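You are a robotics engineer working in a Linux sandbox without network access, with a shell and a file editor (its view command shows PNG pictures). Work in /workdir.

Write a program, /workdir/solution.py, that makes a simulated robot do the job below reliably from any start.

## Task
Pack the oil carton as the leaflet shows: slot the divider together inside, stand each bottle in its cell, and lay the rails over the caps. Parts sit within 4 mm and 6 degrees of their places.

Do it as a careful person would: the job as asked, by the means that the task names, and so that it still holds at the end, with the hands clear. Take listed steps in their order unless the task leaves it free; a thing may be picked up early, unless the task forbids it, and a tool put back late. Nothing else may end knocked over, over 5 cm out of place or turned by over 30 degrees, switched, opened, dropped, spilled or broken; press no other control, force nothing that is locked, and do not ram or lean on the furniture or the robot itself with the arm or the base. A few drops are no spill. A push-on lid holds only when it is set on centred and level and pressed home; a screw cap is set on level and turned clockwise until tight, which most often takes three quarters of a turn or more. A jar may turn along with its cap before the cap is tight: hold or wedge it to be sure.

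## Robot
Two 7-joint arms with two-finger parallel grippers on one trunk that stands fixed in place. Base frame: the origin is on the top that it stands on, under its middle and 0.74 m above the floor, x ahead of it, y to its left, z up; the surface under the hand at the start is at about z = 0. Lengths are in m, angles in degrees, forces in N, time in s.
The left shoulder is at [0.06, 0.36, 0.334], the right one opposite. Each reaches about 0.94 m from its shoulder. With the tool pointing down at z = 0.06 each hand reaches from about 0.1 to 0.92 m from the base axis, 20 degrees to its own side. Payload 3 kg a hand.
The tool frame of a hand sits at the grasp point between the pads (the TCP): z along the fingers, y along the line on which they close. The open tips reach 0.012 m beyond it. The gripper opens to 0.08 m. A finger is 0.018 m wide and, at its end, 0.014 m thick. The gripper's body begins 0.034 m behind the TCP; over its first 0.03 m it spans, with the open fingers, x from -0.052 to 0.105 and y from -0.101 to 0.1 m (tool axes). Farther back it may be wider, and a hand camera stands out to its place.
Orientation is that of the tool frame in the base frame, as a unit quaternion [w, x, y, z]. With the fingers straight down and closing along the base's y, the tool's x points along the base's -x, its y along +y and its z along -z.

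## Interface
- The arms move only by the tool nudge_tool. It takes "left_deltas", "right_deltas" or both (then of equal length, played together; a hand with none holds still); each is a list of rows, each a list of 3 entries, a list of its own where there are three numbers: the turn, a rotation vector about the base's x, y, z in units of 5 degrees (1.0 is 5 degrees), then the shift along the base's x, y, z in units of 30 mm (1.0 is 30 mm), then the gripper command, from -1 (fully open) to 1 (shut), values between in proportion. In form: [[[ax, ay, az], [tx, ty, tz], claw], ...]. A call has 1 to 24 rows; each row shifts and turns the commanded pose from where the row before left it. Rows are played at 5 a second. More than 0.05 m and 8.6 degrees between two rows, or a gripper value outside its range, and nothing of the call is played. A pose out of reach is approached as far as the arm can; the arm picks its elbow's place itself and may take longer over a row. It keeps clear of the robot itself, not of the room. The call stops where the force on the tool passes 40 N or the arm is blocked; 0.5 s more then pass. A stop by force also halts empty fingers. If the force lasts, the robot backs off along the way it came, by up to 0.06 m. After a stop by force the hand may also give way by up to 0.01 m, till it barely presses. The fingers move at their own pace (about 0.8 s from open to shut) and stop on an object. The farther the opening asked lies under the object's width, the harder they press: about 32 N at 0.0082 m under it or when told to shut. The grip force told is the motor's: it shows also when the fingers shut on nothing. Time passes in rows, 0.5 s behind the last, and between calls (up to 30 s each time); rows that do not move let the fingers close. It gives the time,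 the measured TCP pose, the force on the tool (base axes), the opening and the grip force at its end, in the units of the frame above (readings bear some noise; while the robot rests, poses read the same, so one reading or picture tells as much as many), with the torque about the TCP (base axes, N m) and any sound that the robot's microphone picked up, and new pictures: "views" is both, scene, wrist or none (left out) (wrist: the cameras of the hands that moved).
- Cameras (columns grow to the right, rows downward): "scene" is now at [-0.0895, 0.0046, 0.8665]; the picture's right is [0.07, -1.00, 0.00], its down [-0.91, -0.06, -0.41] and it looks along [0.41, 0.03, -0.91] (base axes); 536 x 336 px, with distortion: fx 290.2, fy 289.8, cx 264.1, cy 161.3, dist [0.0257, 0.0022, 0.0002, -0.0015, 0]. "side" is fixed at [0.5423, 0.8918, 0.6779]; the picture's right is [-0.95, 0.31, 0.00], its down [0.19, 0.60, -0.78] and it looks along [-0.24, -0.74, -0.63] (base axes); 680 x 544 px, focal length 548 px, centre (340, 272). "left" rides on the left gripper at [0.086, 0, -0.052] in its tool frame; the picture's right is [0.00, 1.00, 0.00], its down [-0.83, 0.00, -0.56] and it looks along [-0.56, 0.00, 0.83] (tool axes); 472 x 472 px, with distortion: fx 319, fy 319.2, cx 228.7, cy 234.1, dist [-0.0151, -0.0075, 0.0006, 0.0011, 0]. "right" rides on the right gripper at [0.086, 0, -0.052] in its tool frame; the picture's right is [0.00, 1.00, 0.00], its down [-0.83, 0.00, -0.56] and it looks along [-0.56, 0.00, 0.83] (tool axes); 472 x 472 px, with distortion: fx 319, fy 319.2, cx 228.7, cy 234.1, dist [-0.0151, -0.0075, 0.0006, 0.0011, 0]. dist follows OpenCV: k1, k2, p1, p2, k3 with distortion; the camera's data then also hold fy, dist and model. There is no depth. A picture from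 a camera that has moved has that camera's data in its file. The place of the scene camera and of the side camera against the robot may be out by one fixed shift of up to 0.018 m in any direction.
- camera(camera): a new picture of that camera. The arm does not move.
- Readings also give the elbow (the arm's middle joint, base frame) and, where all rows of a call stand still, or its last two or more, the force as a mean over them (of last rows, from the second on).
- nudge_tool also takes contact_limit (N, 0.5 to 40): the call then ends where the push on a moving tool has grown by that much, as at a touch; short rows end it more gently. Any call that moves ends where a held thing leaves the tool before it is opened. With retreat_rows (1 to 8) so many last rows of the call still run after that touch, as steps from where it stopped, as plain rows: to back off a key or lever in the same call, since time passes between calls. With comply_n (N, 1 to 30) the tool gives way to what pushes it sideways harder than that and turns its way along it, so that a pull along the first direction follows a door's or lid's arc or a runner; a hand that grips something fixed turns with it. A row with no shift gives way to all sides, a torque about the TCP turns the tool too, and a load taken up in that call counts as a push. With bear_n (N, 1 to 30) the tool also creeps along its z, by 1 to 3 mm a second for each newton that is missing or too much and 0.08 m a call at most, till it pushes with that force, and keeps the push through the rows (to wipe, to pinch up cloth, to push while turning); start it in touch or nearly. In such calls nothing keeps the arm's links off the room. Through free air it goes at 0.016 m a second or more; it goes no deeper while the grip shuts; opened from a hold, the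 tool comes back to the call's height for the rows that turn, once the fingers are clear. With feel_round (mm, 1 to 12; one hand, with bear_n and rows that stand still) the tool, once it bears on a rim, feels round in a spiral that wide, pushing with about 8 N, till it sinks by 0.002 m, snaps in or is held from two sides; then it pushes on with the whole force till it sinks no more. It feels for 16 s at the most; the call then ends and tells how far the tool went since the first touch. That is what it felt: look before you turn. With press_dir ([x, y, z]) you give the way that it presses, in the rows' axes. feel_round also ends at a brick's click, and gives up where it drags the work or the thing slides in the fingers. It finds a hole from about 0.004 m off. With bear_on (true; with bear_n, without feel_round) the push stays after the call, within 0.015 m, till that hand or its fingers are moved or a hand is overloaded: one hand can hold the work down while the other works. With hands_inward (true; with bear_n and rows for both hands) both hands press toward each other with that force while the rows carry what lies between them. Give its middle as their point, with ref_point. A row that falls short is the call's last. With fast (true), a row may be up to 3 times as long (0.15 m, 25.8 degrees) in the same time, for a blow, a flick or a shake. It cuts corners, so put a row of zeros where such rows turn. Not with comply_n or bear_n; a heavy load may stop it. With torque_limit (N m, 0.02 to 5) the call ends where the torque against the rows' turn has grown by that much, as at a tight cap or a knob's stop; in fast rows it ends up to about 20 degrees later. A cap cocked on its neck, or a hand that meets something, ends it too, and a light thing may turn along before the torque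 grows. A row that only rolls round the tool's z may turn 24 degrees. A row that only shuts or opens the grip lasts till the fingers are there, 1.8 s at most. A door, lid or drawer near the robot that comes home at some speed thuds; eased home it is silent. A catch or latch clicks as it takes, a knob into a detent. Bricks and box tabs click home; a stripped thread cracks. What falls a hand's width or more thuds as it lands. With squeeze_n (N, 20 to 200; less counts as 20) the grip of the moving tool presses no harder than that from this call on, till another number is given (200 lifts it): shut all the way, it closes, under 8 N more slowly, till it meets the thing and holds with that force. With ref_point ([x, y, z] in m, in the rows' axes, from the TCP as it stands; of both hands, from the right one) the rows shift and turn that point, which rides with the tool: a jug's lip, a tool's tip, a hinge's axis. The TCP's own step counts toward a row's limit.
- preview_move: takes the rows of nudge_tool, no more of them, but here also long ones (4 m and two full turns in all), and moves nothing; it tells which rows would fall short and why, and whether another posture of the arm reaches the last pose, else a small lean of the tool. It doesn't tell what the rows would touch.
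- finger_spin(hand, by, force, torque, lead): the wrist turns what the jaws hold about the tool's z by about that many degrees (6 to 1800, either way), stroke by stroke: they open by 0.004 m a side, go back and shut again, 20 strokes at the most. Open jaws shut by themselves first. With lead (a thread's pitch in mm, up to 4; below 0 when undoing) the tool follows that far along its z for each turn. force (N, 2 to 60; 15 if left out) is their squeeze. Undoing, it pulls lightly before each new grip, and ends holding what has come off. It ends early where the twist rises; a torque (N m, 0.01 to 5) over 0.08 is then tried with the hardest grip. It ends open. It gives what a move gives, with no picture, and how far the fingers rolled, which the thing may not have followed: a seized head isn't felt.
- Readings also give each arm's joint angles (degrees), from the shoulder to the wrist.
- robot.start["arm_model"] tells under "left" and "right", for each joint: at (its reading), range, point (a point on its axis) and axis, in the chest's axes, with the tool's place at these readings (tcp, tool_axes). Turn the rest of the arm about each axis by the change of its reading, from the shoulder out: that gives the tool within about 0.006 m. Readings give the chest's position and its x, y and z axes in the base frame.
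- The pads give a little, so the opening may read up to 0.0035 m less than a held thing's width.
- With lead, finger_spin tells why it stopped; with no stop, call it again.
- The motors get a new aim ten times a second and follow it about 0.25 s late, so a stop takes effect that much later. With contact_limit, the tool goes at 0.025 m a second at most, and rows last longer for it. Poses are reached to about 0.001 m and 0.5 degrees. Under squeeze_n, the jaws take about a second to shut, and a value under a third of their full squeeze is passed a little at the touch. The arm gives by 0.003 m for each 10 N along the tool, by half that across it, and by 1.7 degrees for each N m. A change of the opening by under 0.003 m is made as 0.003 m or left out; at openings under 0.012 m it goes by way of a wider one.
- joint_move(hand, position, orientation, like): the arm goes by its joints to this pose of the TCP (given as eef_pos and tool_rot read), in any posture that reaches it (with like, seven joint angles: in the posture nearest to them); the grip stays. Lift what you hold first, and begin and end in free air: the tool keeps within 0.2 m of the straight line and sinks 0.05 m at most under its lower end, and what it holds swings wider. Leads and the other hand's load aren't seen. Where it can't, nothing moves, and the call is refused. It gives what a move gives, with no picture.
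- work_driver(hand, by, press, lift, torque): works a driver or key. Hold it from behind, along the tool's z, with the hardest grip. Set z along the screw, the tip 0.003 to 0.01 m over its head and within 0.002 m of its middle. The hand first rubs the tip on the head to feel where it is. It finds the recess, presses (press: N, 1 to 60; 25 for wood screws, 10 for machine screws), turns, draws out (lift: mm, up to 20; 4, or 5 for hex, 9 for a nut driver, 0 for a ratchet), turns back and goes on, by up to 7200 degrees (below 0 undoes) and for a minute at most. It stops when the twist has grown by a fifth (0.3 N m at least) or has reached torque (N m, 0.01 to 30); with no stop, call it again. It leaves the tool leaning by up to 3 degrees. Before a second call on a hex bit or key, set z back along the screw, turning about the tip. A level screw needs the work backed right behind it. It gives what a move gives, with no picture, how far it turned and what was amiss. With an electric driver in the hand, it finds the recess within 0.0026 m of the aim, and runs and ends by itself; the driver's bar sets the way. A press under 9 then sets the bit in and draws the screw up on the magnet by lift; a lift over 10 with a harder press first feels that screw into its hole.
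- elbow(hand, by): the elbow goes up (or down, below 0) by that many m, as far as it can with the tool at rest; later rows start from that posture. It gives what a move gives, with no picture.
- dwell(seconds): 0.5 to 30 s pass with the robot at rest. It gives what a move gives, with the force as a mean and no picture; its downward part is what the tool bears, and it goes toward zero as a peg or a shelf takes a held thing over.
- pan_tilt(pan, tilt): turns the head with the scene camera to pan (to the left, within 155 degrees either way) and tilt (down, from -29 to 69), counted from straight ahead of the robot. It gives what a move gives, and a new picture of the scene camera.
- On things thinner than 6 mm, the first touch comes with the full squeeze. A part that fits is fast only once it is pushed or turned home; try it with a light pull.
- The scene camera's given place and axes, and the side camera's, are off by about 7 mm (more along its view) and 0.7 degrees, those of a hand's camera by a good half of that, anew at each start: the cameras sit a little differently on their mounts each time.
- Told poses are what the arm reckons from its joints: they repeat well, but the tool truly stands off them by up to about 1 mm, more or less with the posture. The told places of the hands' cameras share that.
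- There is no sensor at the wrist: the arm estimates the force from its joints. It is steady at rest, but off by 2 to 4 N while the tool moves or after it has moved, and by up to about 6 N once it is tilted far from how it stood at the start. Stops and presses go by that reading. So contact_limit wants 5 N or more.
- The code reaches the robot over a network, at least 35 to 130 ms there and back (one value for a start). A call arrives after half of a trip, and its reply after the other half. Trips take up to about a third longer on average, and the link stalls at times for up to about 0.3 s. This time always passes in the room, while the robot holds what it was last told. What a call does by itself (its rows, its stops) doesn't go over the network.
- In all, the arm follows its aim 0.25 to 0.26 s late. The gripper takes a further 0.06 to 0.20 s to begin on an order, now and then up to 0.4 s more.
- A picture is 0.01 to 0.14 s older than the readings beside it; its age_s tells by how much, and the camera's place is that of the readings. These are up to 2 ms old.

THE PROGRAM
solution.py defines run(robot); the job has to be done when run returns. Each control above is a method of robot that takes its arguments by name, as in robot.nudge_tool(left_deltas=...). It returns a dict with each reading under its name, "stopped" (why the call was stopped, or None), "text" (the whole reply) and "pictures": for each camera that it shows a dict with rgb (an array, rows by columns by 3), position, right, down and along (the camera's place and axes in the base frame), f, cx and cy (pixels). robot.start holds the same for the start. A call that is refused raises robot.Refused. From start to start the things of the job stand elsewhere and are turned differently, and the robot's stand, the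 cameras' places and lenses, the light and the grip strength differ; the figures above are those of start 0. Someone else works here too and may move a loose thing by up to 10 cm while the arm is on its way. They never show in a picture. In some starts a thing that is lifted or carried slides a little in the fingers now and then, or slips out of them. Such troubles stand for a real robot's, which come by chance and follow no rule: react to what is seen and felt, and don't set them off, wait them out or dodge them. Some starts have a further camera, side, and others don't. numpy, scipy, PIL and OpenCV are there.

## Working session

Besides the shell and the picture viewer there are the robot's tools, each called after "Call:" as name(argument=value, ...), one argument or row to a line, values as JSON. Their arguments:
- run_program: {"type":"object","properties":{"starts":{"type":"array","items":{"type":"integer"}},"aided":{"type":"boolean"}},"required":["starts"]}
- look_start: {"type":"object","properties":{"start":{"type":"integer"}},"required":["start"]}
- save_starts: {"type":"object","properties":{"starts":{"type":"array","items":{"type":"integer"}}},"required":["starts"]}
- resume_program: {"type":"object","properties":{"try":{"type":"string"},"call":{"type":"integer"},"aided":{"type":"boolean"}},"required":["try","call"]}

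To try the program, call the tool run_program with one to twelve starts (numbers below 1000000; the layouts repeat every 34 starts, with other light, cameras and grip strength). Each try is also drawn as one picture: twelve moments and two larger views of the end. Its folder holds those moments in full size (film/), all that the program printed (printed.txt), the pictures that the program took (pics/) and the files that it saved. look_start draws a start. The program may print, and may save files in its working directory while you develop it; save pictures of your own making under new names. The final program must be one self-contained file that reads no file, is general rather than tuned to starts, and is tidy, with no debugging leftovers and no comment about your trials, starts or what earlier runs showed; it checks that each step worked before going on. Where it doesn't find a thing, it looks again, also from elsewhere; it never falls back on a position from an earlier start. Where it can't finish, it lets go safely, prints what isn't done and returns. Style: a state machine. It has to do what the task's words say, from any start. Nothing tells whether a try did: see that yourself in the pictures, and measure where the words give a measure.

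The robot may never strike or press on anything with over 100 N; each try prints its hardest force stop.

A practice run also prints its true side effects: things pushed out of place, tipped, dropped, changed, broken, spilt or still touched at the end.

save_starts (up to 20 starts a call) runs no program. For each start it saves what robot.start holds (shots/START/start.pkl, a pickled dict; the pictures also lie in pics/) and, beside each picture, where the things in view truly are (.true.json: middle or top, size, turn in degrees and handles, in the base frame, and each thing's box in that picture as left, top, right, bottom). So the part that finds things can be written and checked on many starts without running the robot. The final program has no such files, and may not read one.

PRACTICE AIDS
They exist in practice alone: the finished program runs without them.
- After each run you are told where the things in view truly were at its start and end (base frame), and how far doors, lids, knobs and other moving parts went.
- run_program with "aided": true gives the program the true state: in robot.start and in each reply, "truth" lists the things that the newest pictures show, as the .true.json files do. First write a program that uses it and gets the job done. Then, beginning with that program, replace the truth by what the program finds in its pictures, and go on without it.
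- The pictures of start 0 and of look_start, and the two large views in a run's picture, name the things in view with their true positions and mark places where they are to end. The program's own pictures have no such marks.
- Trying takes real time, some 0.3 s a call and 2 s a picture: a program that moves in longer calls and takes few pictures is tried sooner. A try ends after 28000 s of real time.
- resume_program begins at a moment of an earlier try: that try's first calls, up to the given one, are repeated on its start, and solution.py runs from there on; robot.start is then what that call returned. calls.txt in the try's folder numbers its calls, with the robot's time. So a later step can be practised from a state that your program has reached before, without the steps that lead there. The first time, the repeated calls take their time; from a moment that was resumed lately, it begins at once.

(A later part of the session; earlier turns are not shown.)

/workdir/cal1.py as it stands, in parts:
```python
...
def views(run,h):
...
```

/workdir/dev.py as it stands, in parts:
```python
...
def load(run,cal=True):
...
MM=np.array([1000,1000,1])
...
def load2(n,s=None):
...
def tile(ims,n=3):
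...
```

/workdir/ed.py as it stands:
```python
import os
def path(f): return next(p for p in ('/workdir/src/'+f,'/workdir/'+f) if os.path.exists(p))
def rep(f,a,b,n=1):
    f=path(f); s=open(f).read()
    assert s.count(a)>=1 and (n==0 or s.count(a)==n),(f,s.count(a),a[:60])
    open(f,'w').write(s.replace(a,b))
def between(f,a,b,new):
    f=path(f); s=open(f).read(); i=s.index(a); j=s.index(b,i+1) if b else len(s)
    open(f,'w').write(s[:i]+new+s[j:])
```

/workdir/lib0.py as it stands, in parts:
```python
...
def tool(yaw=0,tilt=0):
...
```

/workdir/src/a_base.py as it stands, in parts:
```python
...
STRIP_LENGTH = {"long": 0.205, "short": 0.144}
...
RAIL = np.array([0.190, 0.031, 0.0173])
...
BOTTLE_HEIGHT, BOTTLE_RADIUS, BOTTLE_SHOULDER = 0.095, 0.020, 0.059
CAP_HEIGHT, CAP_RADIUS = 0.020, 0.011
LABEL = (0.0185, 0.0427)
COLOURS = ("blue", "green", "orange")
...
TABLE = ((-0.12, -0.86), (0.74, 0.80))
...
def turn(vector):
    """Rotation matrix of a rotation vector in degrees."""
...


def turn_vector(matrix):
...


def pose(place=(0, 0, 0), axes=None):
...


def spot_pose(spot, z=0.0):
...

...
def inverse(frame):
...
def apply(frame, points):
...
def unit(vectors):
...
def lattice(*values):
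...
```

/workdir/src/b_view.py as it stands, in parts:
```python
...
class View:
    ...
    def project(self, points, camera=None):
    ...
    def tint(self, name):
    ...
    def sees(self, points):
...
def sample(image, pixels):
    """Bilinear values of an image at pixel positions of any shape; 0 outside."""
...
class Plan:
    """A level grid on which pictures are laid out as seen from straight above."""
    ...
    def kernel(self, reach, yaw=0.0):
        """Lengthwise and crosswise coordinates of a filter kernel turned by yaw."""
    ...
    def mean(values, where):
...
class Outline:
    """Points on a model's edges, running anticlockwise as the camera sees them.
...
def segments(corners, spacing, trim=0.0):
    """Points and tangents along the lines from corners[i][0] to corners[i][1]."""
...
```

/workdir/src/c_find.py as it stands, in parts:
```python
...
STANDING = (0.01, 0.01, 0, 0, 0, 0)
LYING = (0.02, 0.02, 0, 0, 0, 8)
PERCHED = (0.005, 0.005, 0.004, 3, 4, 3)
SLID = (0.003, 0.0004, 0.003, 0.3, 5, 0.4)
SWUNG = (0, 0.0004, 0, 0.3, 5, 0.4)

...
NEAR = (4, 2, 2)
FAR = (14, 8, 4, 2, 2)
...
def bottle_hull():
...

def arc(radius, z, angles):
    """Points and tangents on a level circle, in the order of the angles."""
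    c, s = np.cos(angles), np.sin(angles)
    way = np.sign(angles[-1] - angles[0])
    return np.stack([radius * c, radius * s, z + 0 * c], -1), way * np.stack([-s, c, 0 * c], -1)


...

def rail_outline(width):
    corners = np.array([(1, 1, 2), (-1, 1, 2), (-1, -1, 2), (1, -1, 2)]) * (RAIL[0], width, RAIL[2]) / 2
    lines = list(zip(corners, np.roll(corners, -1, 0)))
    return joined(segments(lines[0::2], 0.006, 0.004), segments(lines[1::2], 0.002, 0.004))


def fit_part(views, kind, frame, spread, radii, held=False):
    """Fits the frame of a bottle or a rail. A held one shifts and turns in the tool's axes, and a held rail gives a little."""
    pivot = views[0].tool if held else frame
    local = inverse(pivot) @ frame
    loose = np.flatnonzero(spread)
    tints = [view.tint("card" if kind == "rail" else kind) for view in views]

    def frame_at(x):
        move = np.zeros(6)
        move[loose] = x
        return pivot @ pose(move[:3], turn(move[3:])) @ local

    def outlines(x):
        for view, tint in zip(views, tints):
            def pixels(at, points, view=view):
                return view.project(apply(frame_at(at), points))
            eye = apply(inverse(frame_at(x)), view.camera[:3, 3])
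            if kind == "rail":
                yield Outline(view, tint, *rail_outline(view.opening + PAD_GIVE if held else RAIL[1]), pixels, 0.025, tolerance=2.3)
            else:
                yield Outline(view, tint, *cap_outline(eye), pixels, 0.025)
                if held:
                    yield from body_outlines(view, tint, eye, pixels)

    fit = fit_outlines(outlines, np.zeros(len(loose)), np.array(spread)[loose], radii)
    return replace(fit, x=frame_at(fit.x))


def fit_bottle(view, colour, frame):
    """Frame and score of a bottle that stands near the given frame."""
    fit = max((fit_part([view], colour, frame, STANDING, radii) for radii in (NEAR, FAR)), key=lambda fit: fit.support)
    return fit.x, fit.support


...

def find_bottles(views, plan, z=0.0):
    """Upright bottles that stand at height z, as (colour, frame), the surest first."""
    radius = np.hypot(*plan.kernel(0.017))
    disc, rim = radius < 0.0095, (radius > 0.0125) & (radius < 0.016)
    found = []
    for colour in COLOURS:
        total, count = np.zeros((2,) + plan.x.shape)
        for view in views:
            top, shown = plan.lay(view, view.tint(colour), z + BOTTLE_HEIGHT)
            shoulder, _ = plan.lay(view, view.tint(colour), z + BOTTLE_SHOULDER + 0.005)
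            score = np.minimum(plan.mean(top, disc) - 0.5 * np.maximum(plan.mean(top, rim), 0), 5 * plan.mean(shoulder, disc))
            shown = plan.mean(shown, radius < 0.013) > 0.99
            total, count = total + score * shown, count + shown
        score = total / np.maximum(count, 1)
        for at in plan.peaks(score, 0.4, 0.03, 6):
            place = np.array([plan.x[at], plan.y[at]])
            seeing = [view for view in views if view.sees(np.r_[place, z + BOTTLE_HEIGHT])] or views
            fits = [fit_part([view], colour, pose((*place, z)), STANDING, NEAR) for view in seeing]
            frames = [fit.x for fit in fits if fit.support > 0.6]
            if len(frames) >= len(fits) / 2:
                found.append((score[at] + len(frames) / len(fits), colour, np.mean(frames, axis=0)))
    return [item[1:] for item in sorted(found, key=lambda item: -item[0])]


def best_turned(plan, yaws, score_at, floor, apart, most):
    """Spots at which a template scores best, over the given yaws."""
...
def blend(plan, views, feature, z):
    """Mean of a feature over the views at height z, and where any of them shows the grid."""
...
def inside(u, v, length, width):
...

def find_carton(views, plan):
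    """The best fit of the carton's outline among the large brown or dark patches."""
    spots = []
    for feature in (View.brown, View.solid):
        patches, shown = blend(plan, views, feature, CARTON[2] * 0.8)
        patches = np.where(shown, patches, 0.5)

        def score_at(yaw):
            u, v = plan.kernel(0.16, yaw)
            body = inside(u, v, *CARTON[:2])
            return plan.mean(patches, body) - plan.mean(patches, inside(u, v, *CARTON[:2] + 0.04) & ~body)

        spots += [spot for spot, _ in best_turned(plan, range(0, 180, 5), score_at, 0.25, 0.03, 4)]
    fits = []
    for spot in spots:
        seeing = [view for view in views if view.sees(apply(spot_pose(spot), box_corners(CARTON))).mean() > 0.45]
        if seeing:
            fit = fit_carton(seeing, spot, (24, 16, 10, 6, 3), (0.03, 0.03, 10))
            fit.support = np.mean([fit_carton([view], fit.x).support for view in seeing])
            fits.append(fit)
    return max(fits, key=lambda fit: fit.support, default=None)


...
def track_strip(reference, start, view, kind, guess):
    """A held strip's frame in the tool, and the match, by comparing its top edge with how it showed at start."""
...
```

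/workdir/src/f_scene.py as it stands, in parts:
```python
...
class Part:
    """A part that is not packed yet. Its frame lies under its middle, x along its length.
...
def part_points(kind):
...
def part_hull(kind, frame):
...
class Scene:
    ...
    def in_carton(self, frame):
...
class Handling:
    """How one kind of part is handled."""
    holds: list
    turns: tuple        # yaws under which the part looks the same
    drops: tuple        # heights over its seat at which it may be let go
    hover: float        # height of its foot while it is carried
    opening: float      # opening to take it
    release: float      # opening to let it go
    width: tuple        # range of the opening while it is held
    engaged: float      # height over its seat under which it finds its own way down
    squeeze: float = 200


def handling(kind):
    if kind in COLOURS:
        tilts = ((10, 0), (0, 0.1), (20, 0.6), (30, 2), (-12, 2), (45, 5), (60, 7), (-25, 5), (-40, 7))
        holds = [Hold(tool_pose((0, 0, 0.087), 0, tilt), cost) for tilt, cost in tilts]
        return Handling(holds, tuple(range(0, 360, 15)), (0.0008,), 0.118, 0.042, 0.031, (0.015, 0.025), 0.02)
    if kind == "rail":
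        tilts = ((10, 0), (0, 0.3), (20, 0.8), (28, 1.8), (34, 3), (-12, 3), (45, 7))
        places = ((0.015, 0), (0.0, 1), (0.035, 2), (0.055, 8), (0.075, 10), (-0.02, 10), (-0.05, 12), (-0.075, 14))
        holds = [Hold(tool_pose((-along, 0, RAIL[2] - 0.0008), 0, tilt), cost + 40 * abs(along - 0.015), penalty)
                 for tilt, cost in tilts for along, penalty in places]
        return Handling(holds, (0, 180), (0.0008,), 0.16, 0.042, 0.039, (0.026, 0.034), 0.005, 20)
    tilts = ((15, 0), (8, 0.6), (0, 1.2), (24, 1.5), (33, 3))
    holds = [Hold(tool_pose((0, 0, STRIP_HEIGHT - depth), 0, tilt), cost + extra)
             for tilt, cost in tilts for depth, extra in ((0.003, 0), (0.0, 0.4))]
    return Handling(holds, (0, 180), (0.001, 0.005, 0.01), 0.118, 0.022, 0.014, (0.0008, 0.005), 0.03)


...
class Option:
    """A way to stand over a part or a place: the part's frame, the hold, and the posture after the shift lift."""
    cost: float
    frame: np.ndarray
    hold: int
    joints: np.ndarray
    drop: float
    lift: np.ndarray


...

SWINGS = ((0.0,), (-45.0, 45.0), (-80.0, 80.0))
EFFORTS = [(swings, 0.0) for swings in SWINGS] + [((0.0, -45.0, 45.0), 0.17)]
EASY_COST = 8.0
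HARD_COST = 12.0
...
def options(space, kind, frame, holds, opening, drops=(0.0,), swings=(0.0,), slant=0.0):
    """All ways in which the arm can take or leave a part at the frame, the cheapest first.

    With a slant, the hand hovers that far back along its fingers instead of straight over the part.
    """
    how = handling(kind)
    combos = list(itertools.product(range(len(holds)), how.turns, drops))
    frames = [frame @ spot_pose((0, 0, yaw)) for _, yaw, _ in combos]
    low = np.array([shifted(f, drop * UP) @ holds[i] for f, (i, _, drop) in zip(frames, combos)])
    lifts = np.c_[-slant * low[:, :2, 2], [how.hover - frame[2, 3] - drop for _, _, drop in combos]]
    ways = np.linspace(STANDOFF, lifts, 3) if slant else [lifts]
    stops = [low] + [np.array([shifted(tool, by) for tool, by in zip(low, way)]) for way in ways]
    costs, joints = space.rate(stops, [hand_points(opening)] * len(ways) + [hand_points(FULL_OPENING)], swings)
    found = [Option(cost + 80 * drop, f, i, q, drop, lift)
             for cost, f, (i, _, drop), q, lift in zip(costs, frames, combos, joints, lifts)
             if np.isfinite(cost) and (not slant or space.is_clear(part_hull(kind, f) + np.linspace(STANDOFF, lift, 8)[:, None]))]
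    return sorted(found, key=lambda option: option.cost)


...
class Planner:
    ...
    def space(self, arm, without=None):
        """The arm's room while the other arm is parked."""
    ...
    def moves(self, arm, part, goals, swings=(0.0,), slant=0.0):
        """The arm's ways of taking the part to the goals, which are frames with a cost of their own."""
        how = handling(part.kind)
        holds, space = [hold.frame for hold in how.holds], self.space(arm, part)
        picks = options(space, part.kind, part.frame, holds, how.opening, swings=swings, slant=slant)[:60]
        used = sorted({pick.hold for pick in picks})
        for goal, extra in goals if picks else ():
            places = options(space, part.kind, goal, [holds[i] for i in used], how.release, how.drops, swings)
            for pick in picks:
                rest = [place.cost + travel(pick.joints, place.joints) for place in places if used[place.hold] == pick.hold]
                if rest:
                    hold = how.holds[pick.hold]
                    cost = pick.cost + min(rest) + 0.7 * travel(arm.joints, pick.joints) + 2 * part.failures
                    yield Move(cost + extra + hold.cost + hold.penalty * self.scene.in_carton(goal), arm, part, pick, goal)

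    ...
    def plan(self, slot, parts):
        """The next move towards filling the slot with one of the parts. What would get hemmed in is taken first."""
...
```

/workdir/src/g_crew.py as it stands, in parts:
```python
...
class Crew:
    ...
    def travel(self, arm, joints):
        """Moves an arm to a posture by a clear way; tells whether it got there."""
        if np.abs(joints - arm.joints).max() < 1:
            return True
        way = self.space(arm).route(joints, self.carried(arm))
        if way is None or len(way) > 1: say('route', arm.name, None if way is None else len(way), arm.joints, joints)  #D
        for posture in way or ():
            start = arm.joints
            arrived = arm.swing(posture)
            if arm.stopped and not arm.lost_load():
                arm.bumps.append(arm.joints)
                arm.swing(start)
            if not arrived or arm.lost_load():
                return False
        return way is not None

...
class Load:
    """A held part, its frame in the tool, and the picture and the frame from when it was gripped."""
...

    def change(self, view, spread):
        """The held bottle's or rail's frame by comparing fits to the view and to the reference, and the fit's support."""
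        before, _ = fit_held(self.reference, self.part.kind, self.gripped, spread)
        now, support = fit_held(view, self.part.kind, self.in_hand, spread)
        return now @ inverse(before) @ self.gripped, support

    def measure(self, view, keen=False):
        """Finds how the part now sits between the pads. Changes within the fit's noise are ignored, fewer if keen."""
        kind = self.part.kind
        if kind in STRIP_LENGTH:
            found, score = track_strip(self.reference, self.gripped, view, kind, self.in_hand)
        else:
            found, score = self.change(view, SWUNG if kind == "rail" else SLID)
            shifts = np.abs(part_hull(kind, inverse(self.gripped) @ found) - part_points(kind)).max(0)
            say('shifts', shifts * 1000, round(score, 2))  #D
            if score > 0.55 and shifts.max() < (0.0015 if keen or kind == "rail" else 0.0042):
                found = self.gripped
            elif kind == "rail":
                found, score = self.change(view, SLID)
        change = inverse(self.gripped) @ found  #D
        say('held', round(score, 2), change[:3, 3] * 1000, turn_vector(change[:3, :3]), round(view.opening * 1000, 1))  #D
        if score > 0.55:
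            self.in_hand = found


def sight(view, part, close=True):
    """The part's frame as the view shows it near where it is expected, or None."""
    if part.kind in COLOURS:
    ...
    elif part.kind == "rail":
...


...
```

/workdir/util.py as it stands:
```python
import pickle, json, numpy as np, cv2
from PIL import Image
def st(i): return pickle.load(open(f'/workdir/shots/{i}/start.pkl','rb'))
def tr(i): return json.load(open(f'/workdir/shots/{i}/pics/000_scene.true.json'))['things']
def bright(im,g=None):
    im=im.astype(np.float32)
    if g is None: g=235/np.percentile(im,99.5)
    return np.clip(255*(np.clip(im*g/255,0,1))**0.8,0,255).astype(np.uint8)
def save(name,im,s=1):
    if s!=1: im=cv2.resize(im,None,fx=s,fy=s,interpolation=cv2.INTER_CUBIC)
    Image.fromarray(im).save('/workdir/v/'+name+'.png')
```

View /workdir/v/a.png

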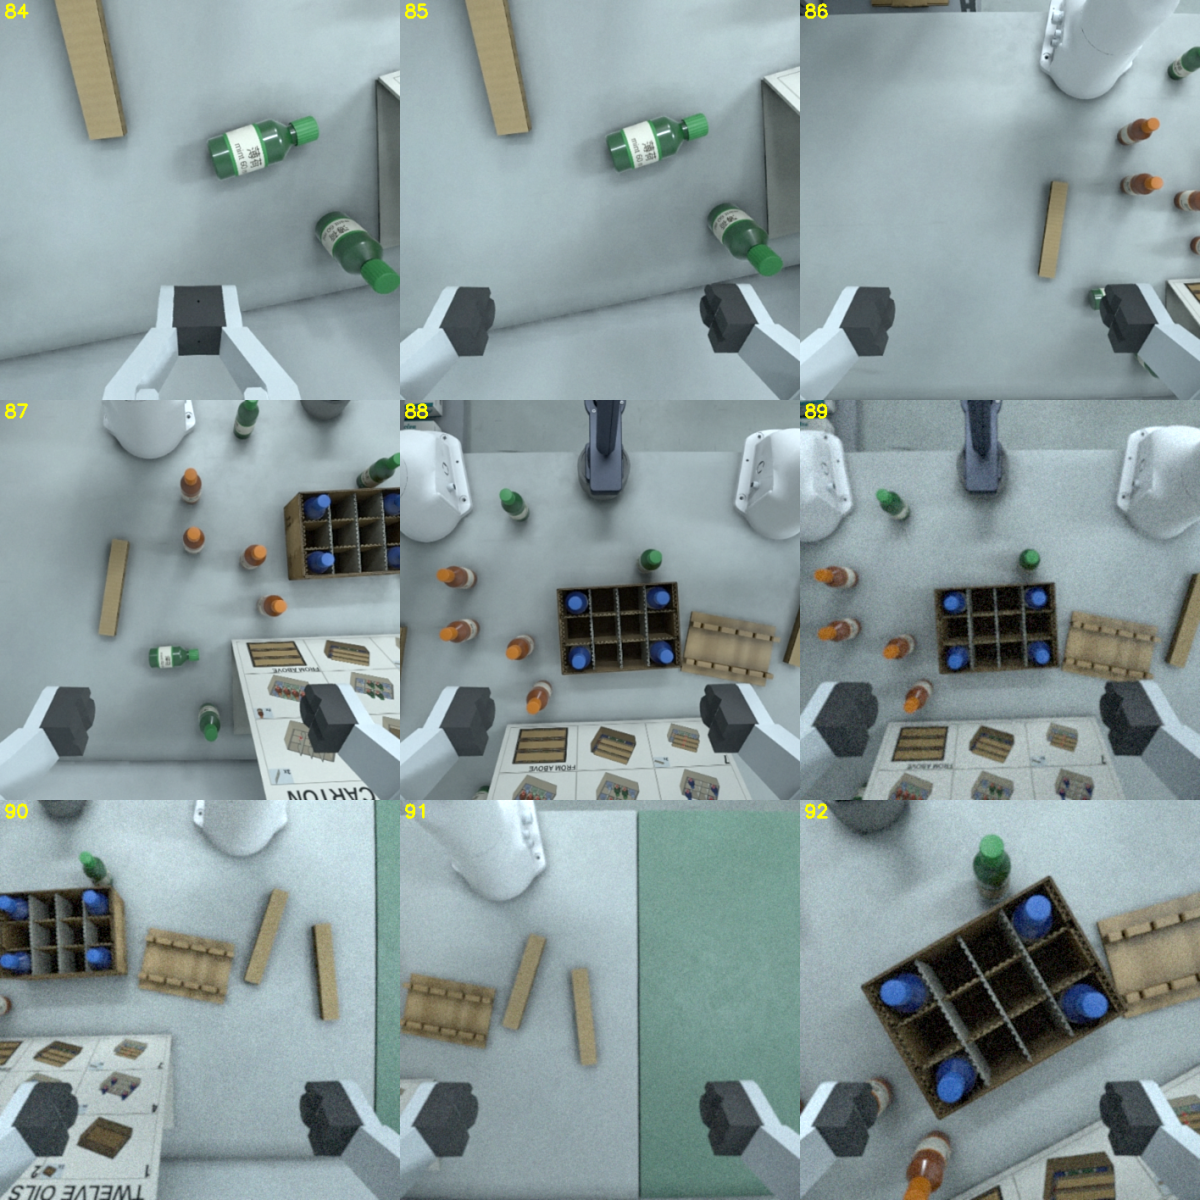

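```bash
cd /workdir && cp -r src src_014 && cat > p.py <<'E'
from ed import *
# ---- outlines
between('c_find.py','def arc(','def rail_outline','''def arc(radius, z, angles, way):
    """Points and tangents on a level circle; way is 1 for anticlockwise and -1 for clockwise."""
    c, s = np.cos(angles), np.sin(angles)
    return np.stack([radius * c, radius * s, z + 0 * c], -1), way * np.stack([-s, c, 0 * c], -1)


def joined(*curves):
    return tuple(np.vstack(part) for part in zip(*curves))


def grazing(radius, eye):
    """The bearing of the point eye from the z axis, and how far round a cylinder it sees to either side."""
    return np.arctan2(eye[1], eye[0]), np.arccos(min(1.0, radius / np.hypot(*eye[:2])))


def flanks(radius, bottom, top, eye):
    """The two straight sides of a cylinder's silhouette."""
    facing, graze = grazing(radius, eye)
    left, right = (radius * np.array([np.cos(facing + a), np.sin(facing + a)]) for a in (-graze, graze))
    return segments([((*left, top), (*left, bottom)), ((*right, bottom), (*right, top))], 0.003, 0.003)


def cap_outline(eye):
    """Silhouette of the cap of a bottle that stands at the origin, seen from the point eye."""
    facing, graze = grazing(CAP_RADIUS, eye)
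    angles = np.linspace(-np.pi, np.pi, 40, endpoint=False)
    top, bottom = BOTTLE_HEIGHT - 0.0006, BOTTLE_HEIGHT - CAP_HEIGHT + 0.0003
    rims = [arc(CAP_RADIUS - 0.0003, z, facing + angles[(np.abs(angles) < graze) == near], np.sign(eye[2] - z))
            for z, near in ((bottom, eye[2] > bottom), (top, eye[2] < top))]
    return joined(*rims) if graze < 1.2 else joined(*rims, flanks(CAP_RADIUS, bottom, top, eye))


def body_outlines(view, tint, eye, pixels):
    """A bottle's body: the edges of its white label and its flanks or, from steeply above, its shoulder."""
    facing = np.arctan2(eye[1], eye[0]) + np.linspace(-0.9, 0.9, 16)
    out = np.hypot(*eye[:2]) / BOTTLE_RADIUS
    if out < 1.8:
        yield Outline(view, tint, *arc(BOTTLE_RADIUS, BOTTLE_SHOULDER * (out < 1.1), facing, 1), pixels, 0.015)
        return
    yield Outline(view, view.whiteness, *joined(*(arc(BOTTLE_RADIUS, z, facing, way) for z, way in zip(LABEL, (1, -1)))), pixels)
    if out > 4:
        bands = (0, LABEL[0]), (LABEL[1], BOTTLE_SHOULDER)
        yield Outline(view, tint, *joined(*(flanks(BOTTLE_RADIUS, *band, eye) for band in bands)), pixels, 0.015, tolerance=1.5)


''')
rep('c_find.py','''SLID = (0.003, 0.0004, 0.003, 0.3, 5, 0.4)
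''','''SHIFTED = (0.003, 0.0004, 0.003, 0, 0, 0)
SLID = (0.003, 0.0004, 0.003, 0.3, 5, 0.4)
''')
rep('c_find.py','''    """Fits the frame of a bottle or a rail. A held one shifts and turns in the tool's axes, and a held rail gives a little."""
    pivot = views[0].tool if held else frame
''','''    """Fits the frame of a bottle or a rail. A held one shifts and turns in the tool's axes.

    A bottle is fitted by its cap, and by its body too where it may have turned.
    """
    pivot = views[0].tool if held else frame if kind == "rail" else pose(frame[:3, 3])
''')
rep('c_find.py','''                if held:
                    yield from''','''                if any(spread[3:]):
                    yield from''')
between('c_find.py','def fit_bottle','def find_bottles','''def is_upright(frame):
    return frame[2, 2] > 0.7


def fit_bottle(view, colour, frame):
    """Frame and score of a bottle that stands or lies near the given frame."""
    spread = STANDING if is_upright(frame) else LYING
    fit = max((fit_part([view], colour, frame, spread, radii) for radii in (NEAR, FAR)), key=lambda fit: fit.support)
    return fit.x, fit.support


def bare_share(view, frame):
    """The share of the top of a rail at the frame that does not show even card."""
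    points = apply(frame, lattice(np.linspace(-0.093, 0.093, 32), (-0.008, 0.008), (RAIL[2],)))
    tints = sample(view.tint("card"), view.project(points))[view.sees(points)]
    return np.mean(np.abs(tints - np.median(tints)) > 0.5 * np.median(tints)) if len(tints) > 12 else 1


def fit_rail(view, frame, spread):
    """Frame and score of a rail that lies near the given frame or some way off along it."""
    def scored(along, radii):
        fit = fit_part([view], "rail", frame @ pose((along, 0, 0)), spread, radii)
        return fit.x, fit.support - 3 * bare_share(view, fit.x) - 0.1 * (along != 0)

    found = [scored(0, NEAR), scored(0, FAR)]
    if max(score for _, score in found) < 0.9:
        found += [scored(side * along, FAR) for along in np.arange(0.008, 0.09, 0.008) for side in (-1, 1)]
    return max(found, key=lambda item: item[1])


def fit_held(view, kind, in_hand, spread):
    """Frame in the tool and score of a held bottle or rail that may have slid and turned between the pads."""
    def scored(along, depth, pitch, radii):
        start = view.tool @ pose((0, 0, depth), turn([0, pitch, 0])) @ in_hand @ pose((along, 0, 0))
        fit = fit_part([view], kind, start, spread, radii, held=True)
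        return replace(fit, support=fit.support - bare_share(view, fit.x)) if kind == "rail" else fit

    fits = [scored(0, 0, 0, (3, 2, 2)), scored(0, 0, 0, FAR)]
    if spread is SLID and max(fit.support for fit in fits) < 0.85:
        alongs = np.arange(-0.08, 0.081, 0.016) if kind == "rail" else (0,)
        fits += [scored(*start, (10, 5, 3, 2)) for start in lattice(alongs, (0, 0.006), range(-24, 25, 6))]
    best = max(fits, key=lambda fit: fit.support * fit.seen + 0.05 * (fit is fits[0]))
    return inverse(view.tool) @ best.x, best.support


''')
rep('c_find.py','''def find_carton(views, plan):''','''def find_fallen(views, plan):
    """Bottles that lie on their side, as (colour, frame)."""
    found = []
    for colour in COLOURS:
        tinted, _ = blend(plan, views, lambda view: np.clip(view.tint(colour) / 0.15, 0, 1), BOTTLE_RADIUS)

        def score_at(yaw):
            u, v = plan.kernel(0.07, yaw)
            up = u + BOTTLE_HEIGHT / 2
            bottle = inside(u, v, BOTTLE_HEIGHT, 2 * np.where(up < BOTTLE_SHOULDER, BOTTLE_RADIUS, CAP_RADIUS))
            label = bottle & (up > LABEL[0]) & (up < LABEL[1])
            halo = inside(u, v, BOTTLE_HEIGHT + 0.024, 0.06) & ~bottle
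            return plan.mean(tinted, bottle & ~label) - plan.mean(tinted, halo | label)

        for spot, score in best_turned(plan, range(0, 360, 12), score_at, 0.45, 0.05, 6):
            frame = spot_pose(spot, BOTTLE_RADIUS) @ pose((-BOTTLE_HEIGHT / 2, 0, 0), turn([0, 90, 0]))
            seeing = [view for view in views if view.sees(apply(frame, bottle_hull())).mean() > 0.7]
            fit = fit_part(seeing, colour, frame, LYING, (6, 4, 2, 2)) if seeing else None
            say('fallen', colour, spot * MM, round(score, 2), len(seeing), fit and round(fit.support, 2))  #D
            if fit is not None and fit.support > 0.7:
                found.append((colour, fit.x))
    return found


def find_carton(views, plan):''')
E
python p.py && cat > t17.py <<'E'
# lying-bottle detector on all recorded surveys
import dev,time
from dev import *
rows=[]
def say(*a):
    if a[0]=='fallen': rows.append((cur,)+a[1:])
dev.say=say
for run in sys.argv[1:]:
  for f in sorted(glob.glob('runs/%s/dev.pkl'%run)):
    n,s=f.split('/')[1].split('_start'); V,D=load2(int(n),s)
    I=[i for i,m in enumerate(D['views']) if m['state']=='SURVEY']
    groups=[]
    for i in I:
        if groups and groups[-1][-1]==i-1 and len(groups[-1])<6: groups[-1].append(i)
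        else: groups.append([i])
    for g in groups[:int(6)]:
        cur='%s_%s v%d'%(n,s,g[0]); t=time.time(); find_fallen([V[i] for i in g],Plan(*TABLE,0.004))
print(time.time()-t,len(rows))
rows.sort(key=lambda r:-(r[5] or 0))
for r in rows[:25]: print(*r)
E
OMP_NUM_THREADS=1 python t17.py '014_*'
```

```text
0.8210203647613525 239
014_159 v86 green [ 532. -312.   96.] 0.62 1 0.99
014_159 v95 green [ 532. -308.   96.] 0.57 2 0.94
014_159 v18 green [ 660. -244.    0.] 0.47 1 0.42
014_147 v107 orange [124. 664. 192.] 0.56 1 0.38
014_166 v121 orange [ 128. -680.  240.] 0.55 1 0.38
014_137 v0 orange [192. 524. 216.] 0.52 2 0.37
014_138 v71 orange [ 500. -328.  168.] 0.55 1 0.37
014_147 v95 orange [124. 664. 192.] 0.57 1 0.37
014_169 v0 orange [248. 524.  36.] 0.5 2 0.37
014_137 v0 orange [348. 436.   0.] 0.48 2 0.36
014_138 v0 orange [ 500. -328.  168.] 0.54 1 0.36
014_159 v86 orange [344. 396. 348.] 0.47 3 0.36
014_137 v0 orange [272. 580.  36.] 0.51 2 0.35
014_147 v89 orange [124. 664. 192.] 0.56 1 0.35
014_147 v0 orange [124. 664. 192.] 0.5 2 0.34
014_159 v6 orange [316. 528. 180.] 0.54 2 0.34
014_162 v89 orange [268. 576. 204.] 0.52 2 0.34
014_138 v0 orange [276. 416.  12.] 0.49 2 0.33
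014_138 v6 orange [ 596. -352.  348.] 0.55 1 0.33
014_147 v95 green [ -4. 788.   0.] 0.49 1 0.33
014_159 v18 orange [316. 528. 180.] 0.53 2 0.33
014_161 v0 orange [ 424. -264.  348.] 0.53 2 0.33
014_166 v98 orange [ 176. -592.   60.] 0.55 2 0.33
014_166 v138 orange [ 176. -592.   60.] 0.55 2 0.33
014_136 v6 orange [368. 480. 312.] 0.48 2 0.32
```

```bash
cd /workdir && cat > p.py <<'E'
from ed import *
rep('c_find.py','score_at, 0.45, 0.05, 6):','score_at, 0.4, 0.05, 20):')
# ---- handling
rep('f_scene.py','''    engaged: float      # height over its seat under which it finds its own way down
    squeeze: float = 200
''','''    engaged: float      # height over its seat under which it finds its own way down
    clasp: float = 0.0  # opening asked while it is held
    squeeze: float = 200
''')
rep('f_scene.py','''        tilts = ((10, 0), (0, 0.1), (20, 0.6), (30, 2), (-12, 2), (45, 5), (60, 7), (-25, 5), (-40, 7))
''','''        tilts = ((10, 0), (0, 0.1), (20, 0.6), (30, 2), (45, 5), (60, 7), (75, 9), (90, 11),
                 (-12, 2), (-25, 5), (-40, 7), (-50, 8), (-60, 10))
''')
rep('f_scene.py','(0.026, 0.034), 0.005, 20)','(0.0282, 0.034), 0.005, 0.0268, 20)')
rep('f_scene.py','''    joints: np.ndarray
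    drop: float
''','''    opening: float
    joints: np.ndarray
    drop: float
''')
between('f_scene.py','SWINGS = ','EASY_COST','''SWINGS = ((0.0,), (-45.0, 45.0), (-80.0, 80.0))
EFFORTS = [(swings, slant) for swings in SWINGS[:2] for slant in (0.0, 0.08)] + [(SWINGS[2], 0.0)]
''')
rep('f_scene.py','''    With a slant, the hand hovers that far back along its fingers instead of straight over the part.
''','''    With a slant, the hand hovers that much farther from its shoulder instead of straight over the part.
''')
rep('f_scene.py','''    lifts = np.c_[-slant * low[:, :2, 2], [how.hover - frame[2, 3] - drop for _, _, drop in combos]]
''','''    outward = slant * unit(frame[:2, 3] - space.arm.chain.shoulder[:2])
    lifts = np.array([(*outward, how.hover - frame[2, 3] - drop) for _, _, drop in combos])
''')
rep('f_scene.py','''    found = [Option(cost + 80 * drop, f, i, q, drop, lift)
''','''    found = [Option(2 * cost / len(stops) + 80 * drop + 15 * slant, f, i, opening, q, drop, lift)
''')
rep('f_scene.py','''        picks = options(space, part.kind, part.frame, holds, how.opening, swings=swings, slant=slant)[:60]
''','''        opening = how.release if self.scene.in_carton(part.frame) else how.opening
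        picks = options(space, part.kind, part.frame, holds, opening, swings=swings, slant=slant)[:60]
''')
# ---- crew
rep('g_crew.py','''        for posture in way or ():
''','''        if way is None:
            arm.barred.append(joints)
        for posture in way or ():
''')
between('g_crew.py','    def measure(self','def sight','''    def measure(self, view, keen=False):
        """Finds how the part now sits between the pads; tells whether that showed. If keen, a bottle's lean counts too."""
        kind = self.part.kind
        if kind in STRIP_LENGTH:
            found, score = track_strip(self.reference, self.gripped, view, kind, self.in_hand)
        else:
            found, score = self.change(view, SWUNG if kind == "rail" else SLID if keen else SHIFTED)
            say('shifts', self.slide_to(found) * 1000, round(score, 2))  #D
            if score > 0.55 and self.slide_to(found) < 0.0015:
                found = self.gripped
            else:
                found, score = self.change(view, SLID)
        change = inverse(self.gripped) @ found  #D
        say('held', round(score, 2), change[:3, 3] * 1000, turn_vector(change[:3, :3]), round(view.opening * 1000, 1))  #D
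        if score > 0.55:
            self.in_hand = found
        return score > 0.55


''')
rep('g_crew.py','''    def change(self, view, spread):''','''    def slide_to(self, in_hand):
        """How far the part has slid, at the most, if it now has that frame in the tool."""
        return np.abs(part_hull(self.part.kind, inverse(self.gripped) @ in_hand) - part_points(self.part.kind)).max()

    def change(self, view, spread):''')
E
python p.py && cat > t18.py <<'E'
# replay Load.measure on recorded in-hand views
import dev,time
from dev import *
L=[]
def say(*a): L.append(a)
dev.say=say
res=[]
for run in sys.argv[2:]:
  for f in sorted(glob.glob('runs/%s/dev.pkl'%run)):
    n,s=f.split('/')[1].split('_start'); V,D=load2(int(n),s); M=D['views']; load=None
    for i,m in enumerate(M):
        if m['state']=='GRASP': ref=i; load=None
        if m['state'] in ('INSERT','SET_DOWN') and m['in_hand'] is not None and (m['kind'] in COLOURS if sys.argv[1]=='b' else m['kind']=='rail') and (m['state']=='SET_DOWN' or m['opening']<0.032):
            if load is None: load=Load(Part(m['kind'],None),m['in_hand'],V[ref],m['in_hand'])
            L.clear(); t=time.time(); load.measure(V[i]); tilt=round(np.degrees(np.arccos(-load.gripped[2,2]))*np.sign(load.gripped[0,2]))
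            res.append((round(L[0][1],2),L[0][2],n,s,i,m['kind'],tilt,'held',*L[1][1:],round(time.time()-t,1)))
res.sort(key=lambda r:-r[0]); print(len(res), np.percentile([r[0] for r in res],(50,90,97)))
for r in res[:14]: print(*r)
print(); res.sort(key=lambda r:r[1])
for r in res[:6]: print(*r)
E
(OMP_NUM_THREADS=1 python t18.py b '014_*' '013_*' '012_*' > s0.txt 2>&1 &  OMP_NUM_THREADS=1 python t18.py r '014_*' '013_*' '012_*' > s1.txt 2>&1; wait); cat s0.txt s1.txt | cut -c1-170
```

```text
534 [0.15 0.45 0.74]
4.05 0.94 014 138 95 green 45 held 0.86 [0.14 0.03 1.47] [-0.   -0.38 -0.  ] 21.5 0.3
3.35 1.0 014 166 116 orange 60 held 0.85 [ 2.82  0.03 -3.23] [-0.01 -1.86 -0.  ] 21.3 0.2
1.62 0.7 013 133 90 orange 10 held 0.88 [-0.49 -0.06  1.4 ] [-0.03 -0.35 -0.  ] 21.3 0.1
1.41 0.9 013 133 50 blue 10 held 0.9 [0. 0. 0.] [0. 0. 0.] 21.3 0.0
1.22 0.72 012 113 51 blue 45 held 0.72 [0. 0. 0.] [0. 0. 0.] 21.4 0.0
1.09 1.0 013 133 100 orange 0 held 1.0 [0. 0. 0.] [0. 0. 0.] 21.3 0.0
0.99 0.55 013 128 85 orange 10 held 0.8 [-0.29 -0.05  0.85] [-0.01 -0.23 -0.  ] 21.6 0.3
0.95 1.0 013 125 97 green 45 held 1.0 [0. 0. 0.] [0. 0. 0.] 21.6 0.0
0.9 1.0 012 117 111 orange 10 held 1.0 [0. 0. 0.] [0. 0. 0.] 21.5 0.0
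0.89 1.0 013 128 111 orange 45 held 1.0 [0. 0. 0.] [0. 0. 0.] 21.4 0.0
0.88 0.55 012 119 87 orange 10 held 0.79 [-0.34 -0.06  0.94] [-0.02 -0.22 -0.  ] 21.2 0.3
0.87 0.83 014 159 61 blue 0 held 0.83 [0. 0. 0.] [0. 0. 0.] 21.5 0.0
0.85 1.0 012 113 114 orange 30 held 1.0 [0. 0. 0.] [0. 0. 0.] 21.4 0.0
0.81 1.0 014 166 86 orange 20 held 1.0 [0. 0. 0.] [0. 0. 0.] 21.7 0.0

0.68 0.5 012 118 96 orange 10 held 0.85 [-0.22 -0.15 -0.01] [-0.03  0.19  0.  ] 21.6 0.3
0.2 0.5 013 131 96 orange 10 held 0.8 [-0.23  0.02  0.89] [ 0.01 -0.3   0.  ] 21.6 0.3
0.06 0.5 014 162 98 orange 10 held 0.79 [-0.37 -0.06  1.27] [-0.03 -0.41 -0.  ] 21.2 0.3
0.99 0.55 013 128 85 orange 10 held 0.8 [-0.29 -0.05  0.85] [-0.01 -0.23 -0.  ] 21.6 0.3
0.88 0.55 012 119 87 orange 10 held 0.79 [-0.34 -0.06  0.94] [-0.02 -0.22 -0.  ] 21.2 0.3
0.07 0.55 013 129 85 orange 10 held 0.83 [-0.48 -0.01  1.75] [ 0.01 -0.52  0.  ] 21.7 0.3
300 [ 0.67 66.24 88.88]
138.8 0.73 012 115 167 rail 10 held 0.87 [-126.96   -0.18   -9.15] [ 0.02 -2.63  0.07] 28.7 4.0
127.83 0.71 012 115 168 rail 10 held 0.71 [-141.42   -0.16  -12.05] [ 0.03 -5.12  0.05] 28.7 3.9
104.01 0.95 014 137 111 rail 20 held 0.98 [ 48.07   0.42 -47.31] [-0.28 32.09 -0.52] 27.8 0.1
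102.59 0.41 014 137 113 rail 20 held 0.42 [ 47.66   1.17 -47.18] [-0.55 32.2  -0.76] 28.0 0.1
102.42 0.95 014 137 112 rail 20 held 0.95 [ 47.98   0.49 -47.2 ] [-0.44 32.17 -0.7 ] 27.8 0.1
98.82 0.63 012 117 215 rail 20 held 0.98 [-85.56   0.03  -3.91] [-0.02 -1.93  0.02] 28.7 2.0
95.36 0.7 012 117 231 rail 20 held 0.82 [-64.64  -0.1  -10.62] [-0.02 -7.49  0.14] 28.7 1.9
93.81 0.56 012 117 224 rail 20 held 0.65 [-91.44  -0.14 -14.67] [-0.01 -8.77  0.15] 28.7 2.0
88.95 0.77 012 120 118 rail 20 held 0.77 [-14.73   0.15 -40.16] [ -0.03 -29.12  -0.01] 29.9 2.0
88.88 0.74 012 120 117 rail 20 held 0.75 [-14.65   0.12 -40.19] [ -0.02 -29.36   0.01] 29.9 2.0
88.42 0.67 012 120 119 rail 20 held 0.96 [ 13.26   0.04 -24.42] [ -0.04 -29.53  -0.03] 29.9 2.1
87.17 0.78 012 117 223 rail 20 held 0.84 [-90.93  -0.07 -13.32] [-0.01 -6.91  0.11] 28.7 2.0
86.24 0.59 012 117 216 rail 20 held 0.66 [-85.9    0.02  -4.51] [-0.02 -3.06  0.04] 28.7 1.9
84.76 0.54 012 117 208 rail 20 held 0.71 [-98.09   0.03  -4.23] [-0.01 -2.02  0.  ] 28.7 2.0

5.66 -0.49 013 131 133 rail 0 held 0.71 [ 68.89   0.21 -39.73] [-0.02 18.69  0.01] 29.6 1.9
1.5 -0.21 014 138 80 rail 28 held 0.93 [53.    0.61 -4.11] [  0.03 -29.71  -0.51] 29.3 3.7
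3.11 -0.12 014 137 110 rail 20 held 0.96 [ 49.92   0.18 -49.53] [-0.14 31.9  -0.26] 28.0 1.9
46.23 0.2 012 117 173 rail 20 held 0.9 [  9.5   -0.07 -15.52] [  0.02 -28.21  -0.01] 29.0 2.0
24.38 0.23 012 120 116 rail 20 held 0.86 [-15.52   0.12 -39.78] [ -0.01 -28.53   0.  ] 29.9 2.0
0.46 0.39 012 108 117 rail 30 held 0.79 [-17.68   0.14  -0.03] [0.03 0.07 0.08] 28.8 3.7
```

```bash
cd /workdir && sed -i 's/for r in res\[:14\]: print(\*r)/for r in sorted([r for r in res if np.abs(r[9]).max()>3],key=lambda r:r[2:5]): print(*r)/' t18.py && OMP_NUM_THREADS=1 python t18.py r '014_*' '013_*' '012_*' 2>&1 | cut -c1-130 | head -70
```

```text
300 [ 0.67 66.24 88.88]
0.46 0.39 012 108 117 rail 30 held 0.79 [-17.68   0.14  -0.03] [0.03 0.07 0.08] 28.8 3.9
17.67 0.59 012 108 118 rail 30 held 0.8 [-51.06   0.02   0.25] [ 0.02 -0.51  0.04] 28.8 3.9
12.83 0.93 012 108 137 rail 30 held 0.95 [ 1.54 -0.09 -4.  ] [ 0.02 -4.53  0.13] 28.2 0.1
11.54 0.76 012 108 138 rail 30 held 0.76 [ 1.57 -0.01 -3.9 ] [ 0.02 -4.63  0.15] 28.2 2.0
18.62 0.98 012 108 145 rail 30 held 1.0 [ 2.64 -0.07 -6.31] [ 0.02 -6.99  0.18] 28.2 0.1
17.85 0.75 012 108 146 rail 30 held 0.7 [-76.76  -0.04 -16.27] [ 0.02 -7.48  0.19] 28.2 2.0
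79.74 0.81 012 108 153 rail 30 held 1.0 [ 2.76 -0.05 -8.42] [ 0.   -8.36  0.19] 28.2 2.1
22.39 0.84 012 108 154 rail 30 held 0.88 [ 2.6   0.11 -8.47] [ 0.03 -8.54  0.22] 28.2 0.1
22.58 0.98 012 108 155 rail 30 held 0.98 [ 2.63 -0.07 -8.45] [ 0.01 -8.44  0.17] 28.2 0.1
22.44 0.98 012 108 156 rail 30 held 1.0 [ 2.96 -0.02 -7.56] [ 0.03 -8.62  0.15] 28.2 0.1
2.23 0.51 012 113 142 rail 10 held 1.0 [-1.27  0.05 -5.62] [ 0.    5.5  -0.03] 29.9 2.2
2.65 0.62 012 113 178 rail 0 held 0.65 [ 3.35 -0.22  0.1 ] [-0.08 -0.34  0.09] 29.8 2.1
3.43 0.84 012 113 179 rail 0 held 0.84 [ 3.19 -0.07 -0.11] [-0.08 -0.62  0.06] 29.8 2.1
3.25 0.6 012 113 186 rail 0 held 0.62 [ 3.82 -0.14 -0.24] [-0.11 -0.6   0.07] 29.8 2.2
3.83 0.84 012 113 187 rail 0 held 0.84 [ 3.68 -0.09 -0.13] [-0.13 -0.6   0.09] 29.8 2.1
3.71 1.0 012 113 194 rail 0 held 1.0 [ 4.23 -0.14 -0.2 ] [-0.16 -0.68  0.13] 29.8 0.1
14.23 0.64 012 113 206 rail 0 held 0.61 [ 2.27  0.1  -5.83] [ 0.01 -3.58 -0.05] 29.9 2.1
13.66 0.79 012 113 207 rail 0 held 0.79 [ 1.99  0.27 -6.33] [ 0.02 -4.18 -0.02] 29.9 2.2
16.19 0.72 012 113 214 rail 0 held 0.69 [ 2.2   0.28 -6.65] [ 0.02 -4.38 -0.11] 29.9 2.2
15.98 0.69 012 113 215 rail 0 held 0.79 [ 2.09  0.3  -6.32] [ 0.05 -4.32 -0.06] 29.9 2.2
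1.86 0.64 012 115 143 rail 10 held 0.67 [-14.71  -0.02   0.51] [-0.    0.54 -0.04] 28.7 4.2
14.61 0.98 012 115 150 rail 10 held 1.0 [-29.14  -0.08   0.52] [ 0.    0.19 -0.05] 28.7 2.1
29.22 0.92 012 115 151 rail 10 held 0.91 [-43.64   0.01   0.81] [ 0.    0.18 -0.07] 28.7 2.1
43.6 0.96 012 115 158 rail 10 held 0.92 [-58.18  -0.07   0.68] [ 0.01  0.23 -0.01] 28.7 2.1
58.3 0.92 012 115 159 rail 10 held 0.92 [-72.78   0.03   1.04] [ 0.02  0.53 -0.03] 28.7 2.1
73.04 0.5 012 115 166 rail 10 held 0.93 [-137.03   -0.1   -11.82] [ 0.02 -4.88 -0.  ] 28.7 4.0
138.8 0.73 012 115 167 rail 10 held 0.87 [-126.96   -0.18   -9.15] [ 0.02 -2.63  0.07] 28.7 4.0
127.83 0.71 012 115 168 rail 10 held 0.71 [-141.42   -0.16  -12.05] [ 0.03 -5.12  0.05] 28.7 3.8
2.13 0.77 012 116 124 rail 20 held 0.76 [-36.47  -0.03   1.78] [0.03 2.61 0.15] 28.3 2.2
28.71 0.87 012 117 149 rail 20 held 0.87 [ 4.6   0.22 -5.62] [ -0.03 -13.15  -0.36] 29.3 0.1
35.98 0.75 012 117 150 rail 20 held 0.87 [ 5.25  0.01 -9.22] [  0.03 -17.5   -0.05] 29.3 0.1
38.8 0.92 012 117 157 rail 20 held 0.9 [ 5.17  0.11 -8.89] [  0.03 -17.9   -0.  ] 29.3 0.1
38.89 0.8 012 117 158 rail 20 held 0.82 [ 5.16  0.   -9.57] [  0.03 -17.55  -0.02] 29.3 2.2
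45.17 0.92 012 117 165 rail 20 held 0.92 [  6.42   0.07 -11.48] [  0.06 -20.53   0.08] 29.3 0.1
45.81 0.83 012 117 166 rail 20 held 0.83 [  6.32  -0.04 -11.47] [  0.03 -20.56   0.06] 29.3 2.1
46.23 0.2 012 117 173 rail 20 held 0.9 [  9.5   -0.07 -15.52] [  0.02 -28.21  -0.01] 29.0 2.2
62.55 0.87 012 117 174 rail 20 held 0.87 [  9.75  -0.12 -16.06] [ -0.   -27.84  -0.05] 29.0 0.1
66.2 0.94 012 117 181 rail 20 held 0.9 [ 11.09   0.15 -18.7 ] [  0.02 -28.98   0.02] 29.0 0.1
67.12 0.79 012 117 182 rail 20 held 0.79 [ 11.53   0.1  -18.78] [  0.02 -28.7    0.05] 29.0 2.2
66.62 0.76 012 117 183 rail 20 held 0.78 [ 11.43   0.05 -19.69] [  0.01 -28.64  -0.05] 29.0 2.4
67.41 0.87 012 117 184 rail 20 held 0.85 [ 11.46   0.03 -19.84] [  0.02 -28.61  -0.03] 29.0 0.2
67.95 1.0 012 117 191 rail 20 held 1.0 [ 11.79   0.03 -20.16] [  0.   -28.65  -0.05] 29.0 0.2
5.56 0.79 012 117 207 rail 20 held 0.9 [-84.67   0.1   -2.45] [-0.01 -0.26 -0.05] 28.7 2.2
84.76 0.54 012 117 208 rail 20 held 0.71 [-98.09   0.03  -4.23] [-0.01 -2.02  0.  ] 28.7 2.2
98.82 0.63 012 117 215 rail 20 held 0.98 [-85.56   0.03  -3.91] [-0.02 -1.93  0.02] 28.7 2.2
86.24 0.59 012 117 216 rail 20 held 0.66 [-85.9    0.02  -4.51] [-0.02 -3.06  0.04] 28.7 2.0
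87.17 0.78 012 117 223 rail 20 held 0.84 [-90.93  -0.07 -13.32] [-0.01 -6.91  0.11] 28.7 2.1
93.81 0.56 012 117 224 rail 20 held 0.65 [-91.44  -0.14 -14.67] [-0.01 -8.77  0.15] 28.7 2.2
95.36 0.7 012 117 231 rail 20 held 0.82 [-64.64  -0.1  -10.62] [-0.02 -7.49  0.14] 28.7 2.1
67.83 0.56 012 117 232 rail 20 held 0.62 [-64.54  -0.1  -10.73] [-0.02 -8.84  0.17] 28.7 2.2
24.38 0.23 012 120 116 rail 20 held 0.86 [-15.52   0.12 -39.78] [ -0.01 -28.53   0.  ] 29.9 2.2
88.88 0.74 012 120 117 rail 20 held 0.75 [-14.65   0.12 -40.19] [ -0.02 -29.36   0.01] 29.9 2.2
88.95 0.77 012 120 118 rail 20 held 0.77 [-14.73   0.15 -40.16] [ -0.03 -29.12  -0.01] 29.9 2.2
88.42 0.67 012 120 119 rail 20 held 0.96 [ 13.26   0.04 -24.42] [ -0.04 -29.53  -0.03] 29.9 2.2
73.61 0.96 012 120 120 rail 20 held 0.96 [ 13.34   0.07 -24.72] [ -0.05 -29.3    0.  ] 29.9 0.1
73.31 0.96 012 120 121 rail 20 held 0.94 [ 13.32   0.02 -24.78] [ -0.07 -29.17  -0.03] 29.9 0.1
73.01 0.92 012 120 128 rail 20 held 0.92 [ 13.25   0.07 -24.79] [ -0.07 -28.96   0.04] 29.9 0.1
73.11 0.93 012 120 129 rail 20 held 0.94 [ 13.33  -0.01 -24.92] [ -0.09 -29.02  -0.  ] 29.9 0.1
72.98 0.92 012 120 130 rail 20 held 0.92 [ 13.26   0.05 -24.75] [ -0.1  -29.1    0.01] 29.9 0.1
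73.17 0.92 012 120 131 rail 20 held 0.92 [ 13.3   -0.01 -24.86] [ -0.11 -29.07  -0.  ] 29.9 0.1
73.12 0.94 012 120 132 rail 20 held 0.94 [ 13.28   0.05 -24.82] [ -0.12 -29.07   0.01] 29.9 0.1
72.25 0.94 012 120 133 rail 20 held 0.98 [ 12.98  -0.01 -24.36] [ -0.13 -28.98   0.01] 29.9 0.1
5.66 -0.49 013 131 133 rail 0 held 0.71 [ 68.89   0.21 -39.73] [-0.02 18.69  0.01] 29.6 2.1
79.33 0.5 013 131 134 rail 0 held 0.84 [  86.36    0.13 -109.44] [-0.18 33.35 -0.04] 29.6 2.0
2.35 0.43 014 136 147 rail 10 held 1.0 [-1.18 -0.05 -5.47] [-0.01  5.01 -0.06] 29.1 2.0
13.96 0.93 014 136 148 rail 10 held 0.93 [-1.24 -0.14 -5.75] [-0.02  5.21 -0.13] 29.1 2.0
14.27 0.95 014 136 149 rail 10 held 1.0 [-1.12 -0.1  -5.27] [-0.01  4.83 -0.09] 29.1 1.9
3.11 -0.12 014 137 110 rail 20 held 0.96 [ 49.92   0.18 -49.53] [-0.14 31.9  -0.26] 28.0 2.0
104.01 0.95 014 137 111 rail 20 held 0.98 [ 48.07   0.42 -47.31] [-0.28 32.09 -0.52] 27.8 0.1
```

```bash
cd /workdir && cat > show2.py <<'E'
# python show2.py RUN_START_VIEW ... -> v/a.png
from dev import *
ims=[]
for a in sys.argv[1:]:
    r,s,i=map(int,a.split('_')); V,D=load2(r,s)
    im=bright(V[i].raw).copy(); cv2.putText(im,a,(5,24),0,0.8,(255,0,0),2); ims.append(cv2.resize(im,(330,330),interpolation=cv2.INTER_AREA))
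save('a',tile(ims,4))
E
OMP_NUM_THREADS=1 python show2.py 12_108_116 12_108_117 12_115_142 12_115_143 12_116_123 12_116_124 13_131_132 13_131_133 14_138_79 14_138_80 12_120_115 12_120_116 12_117_206 12_117_207 14_136_146 14_136_147
```

```text
(no output)
```

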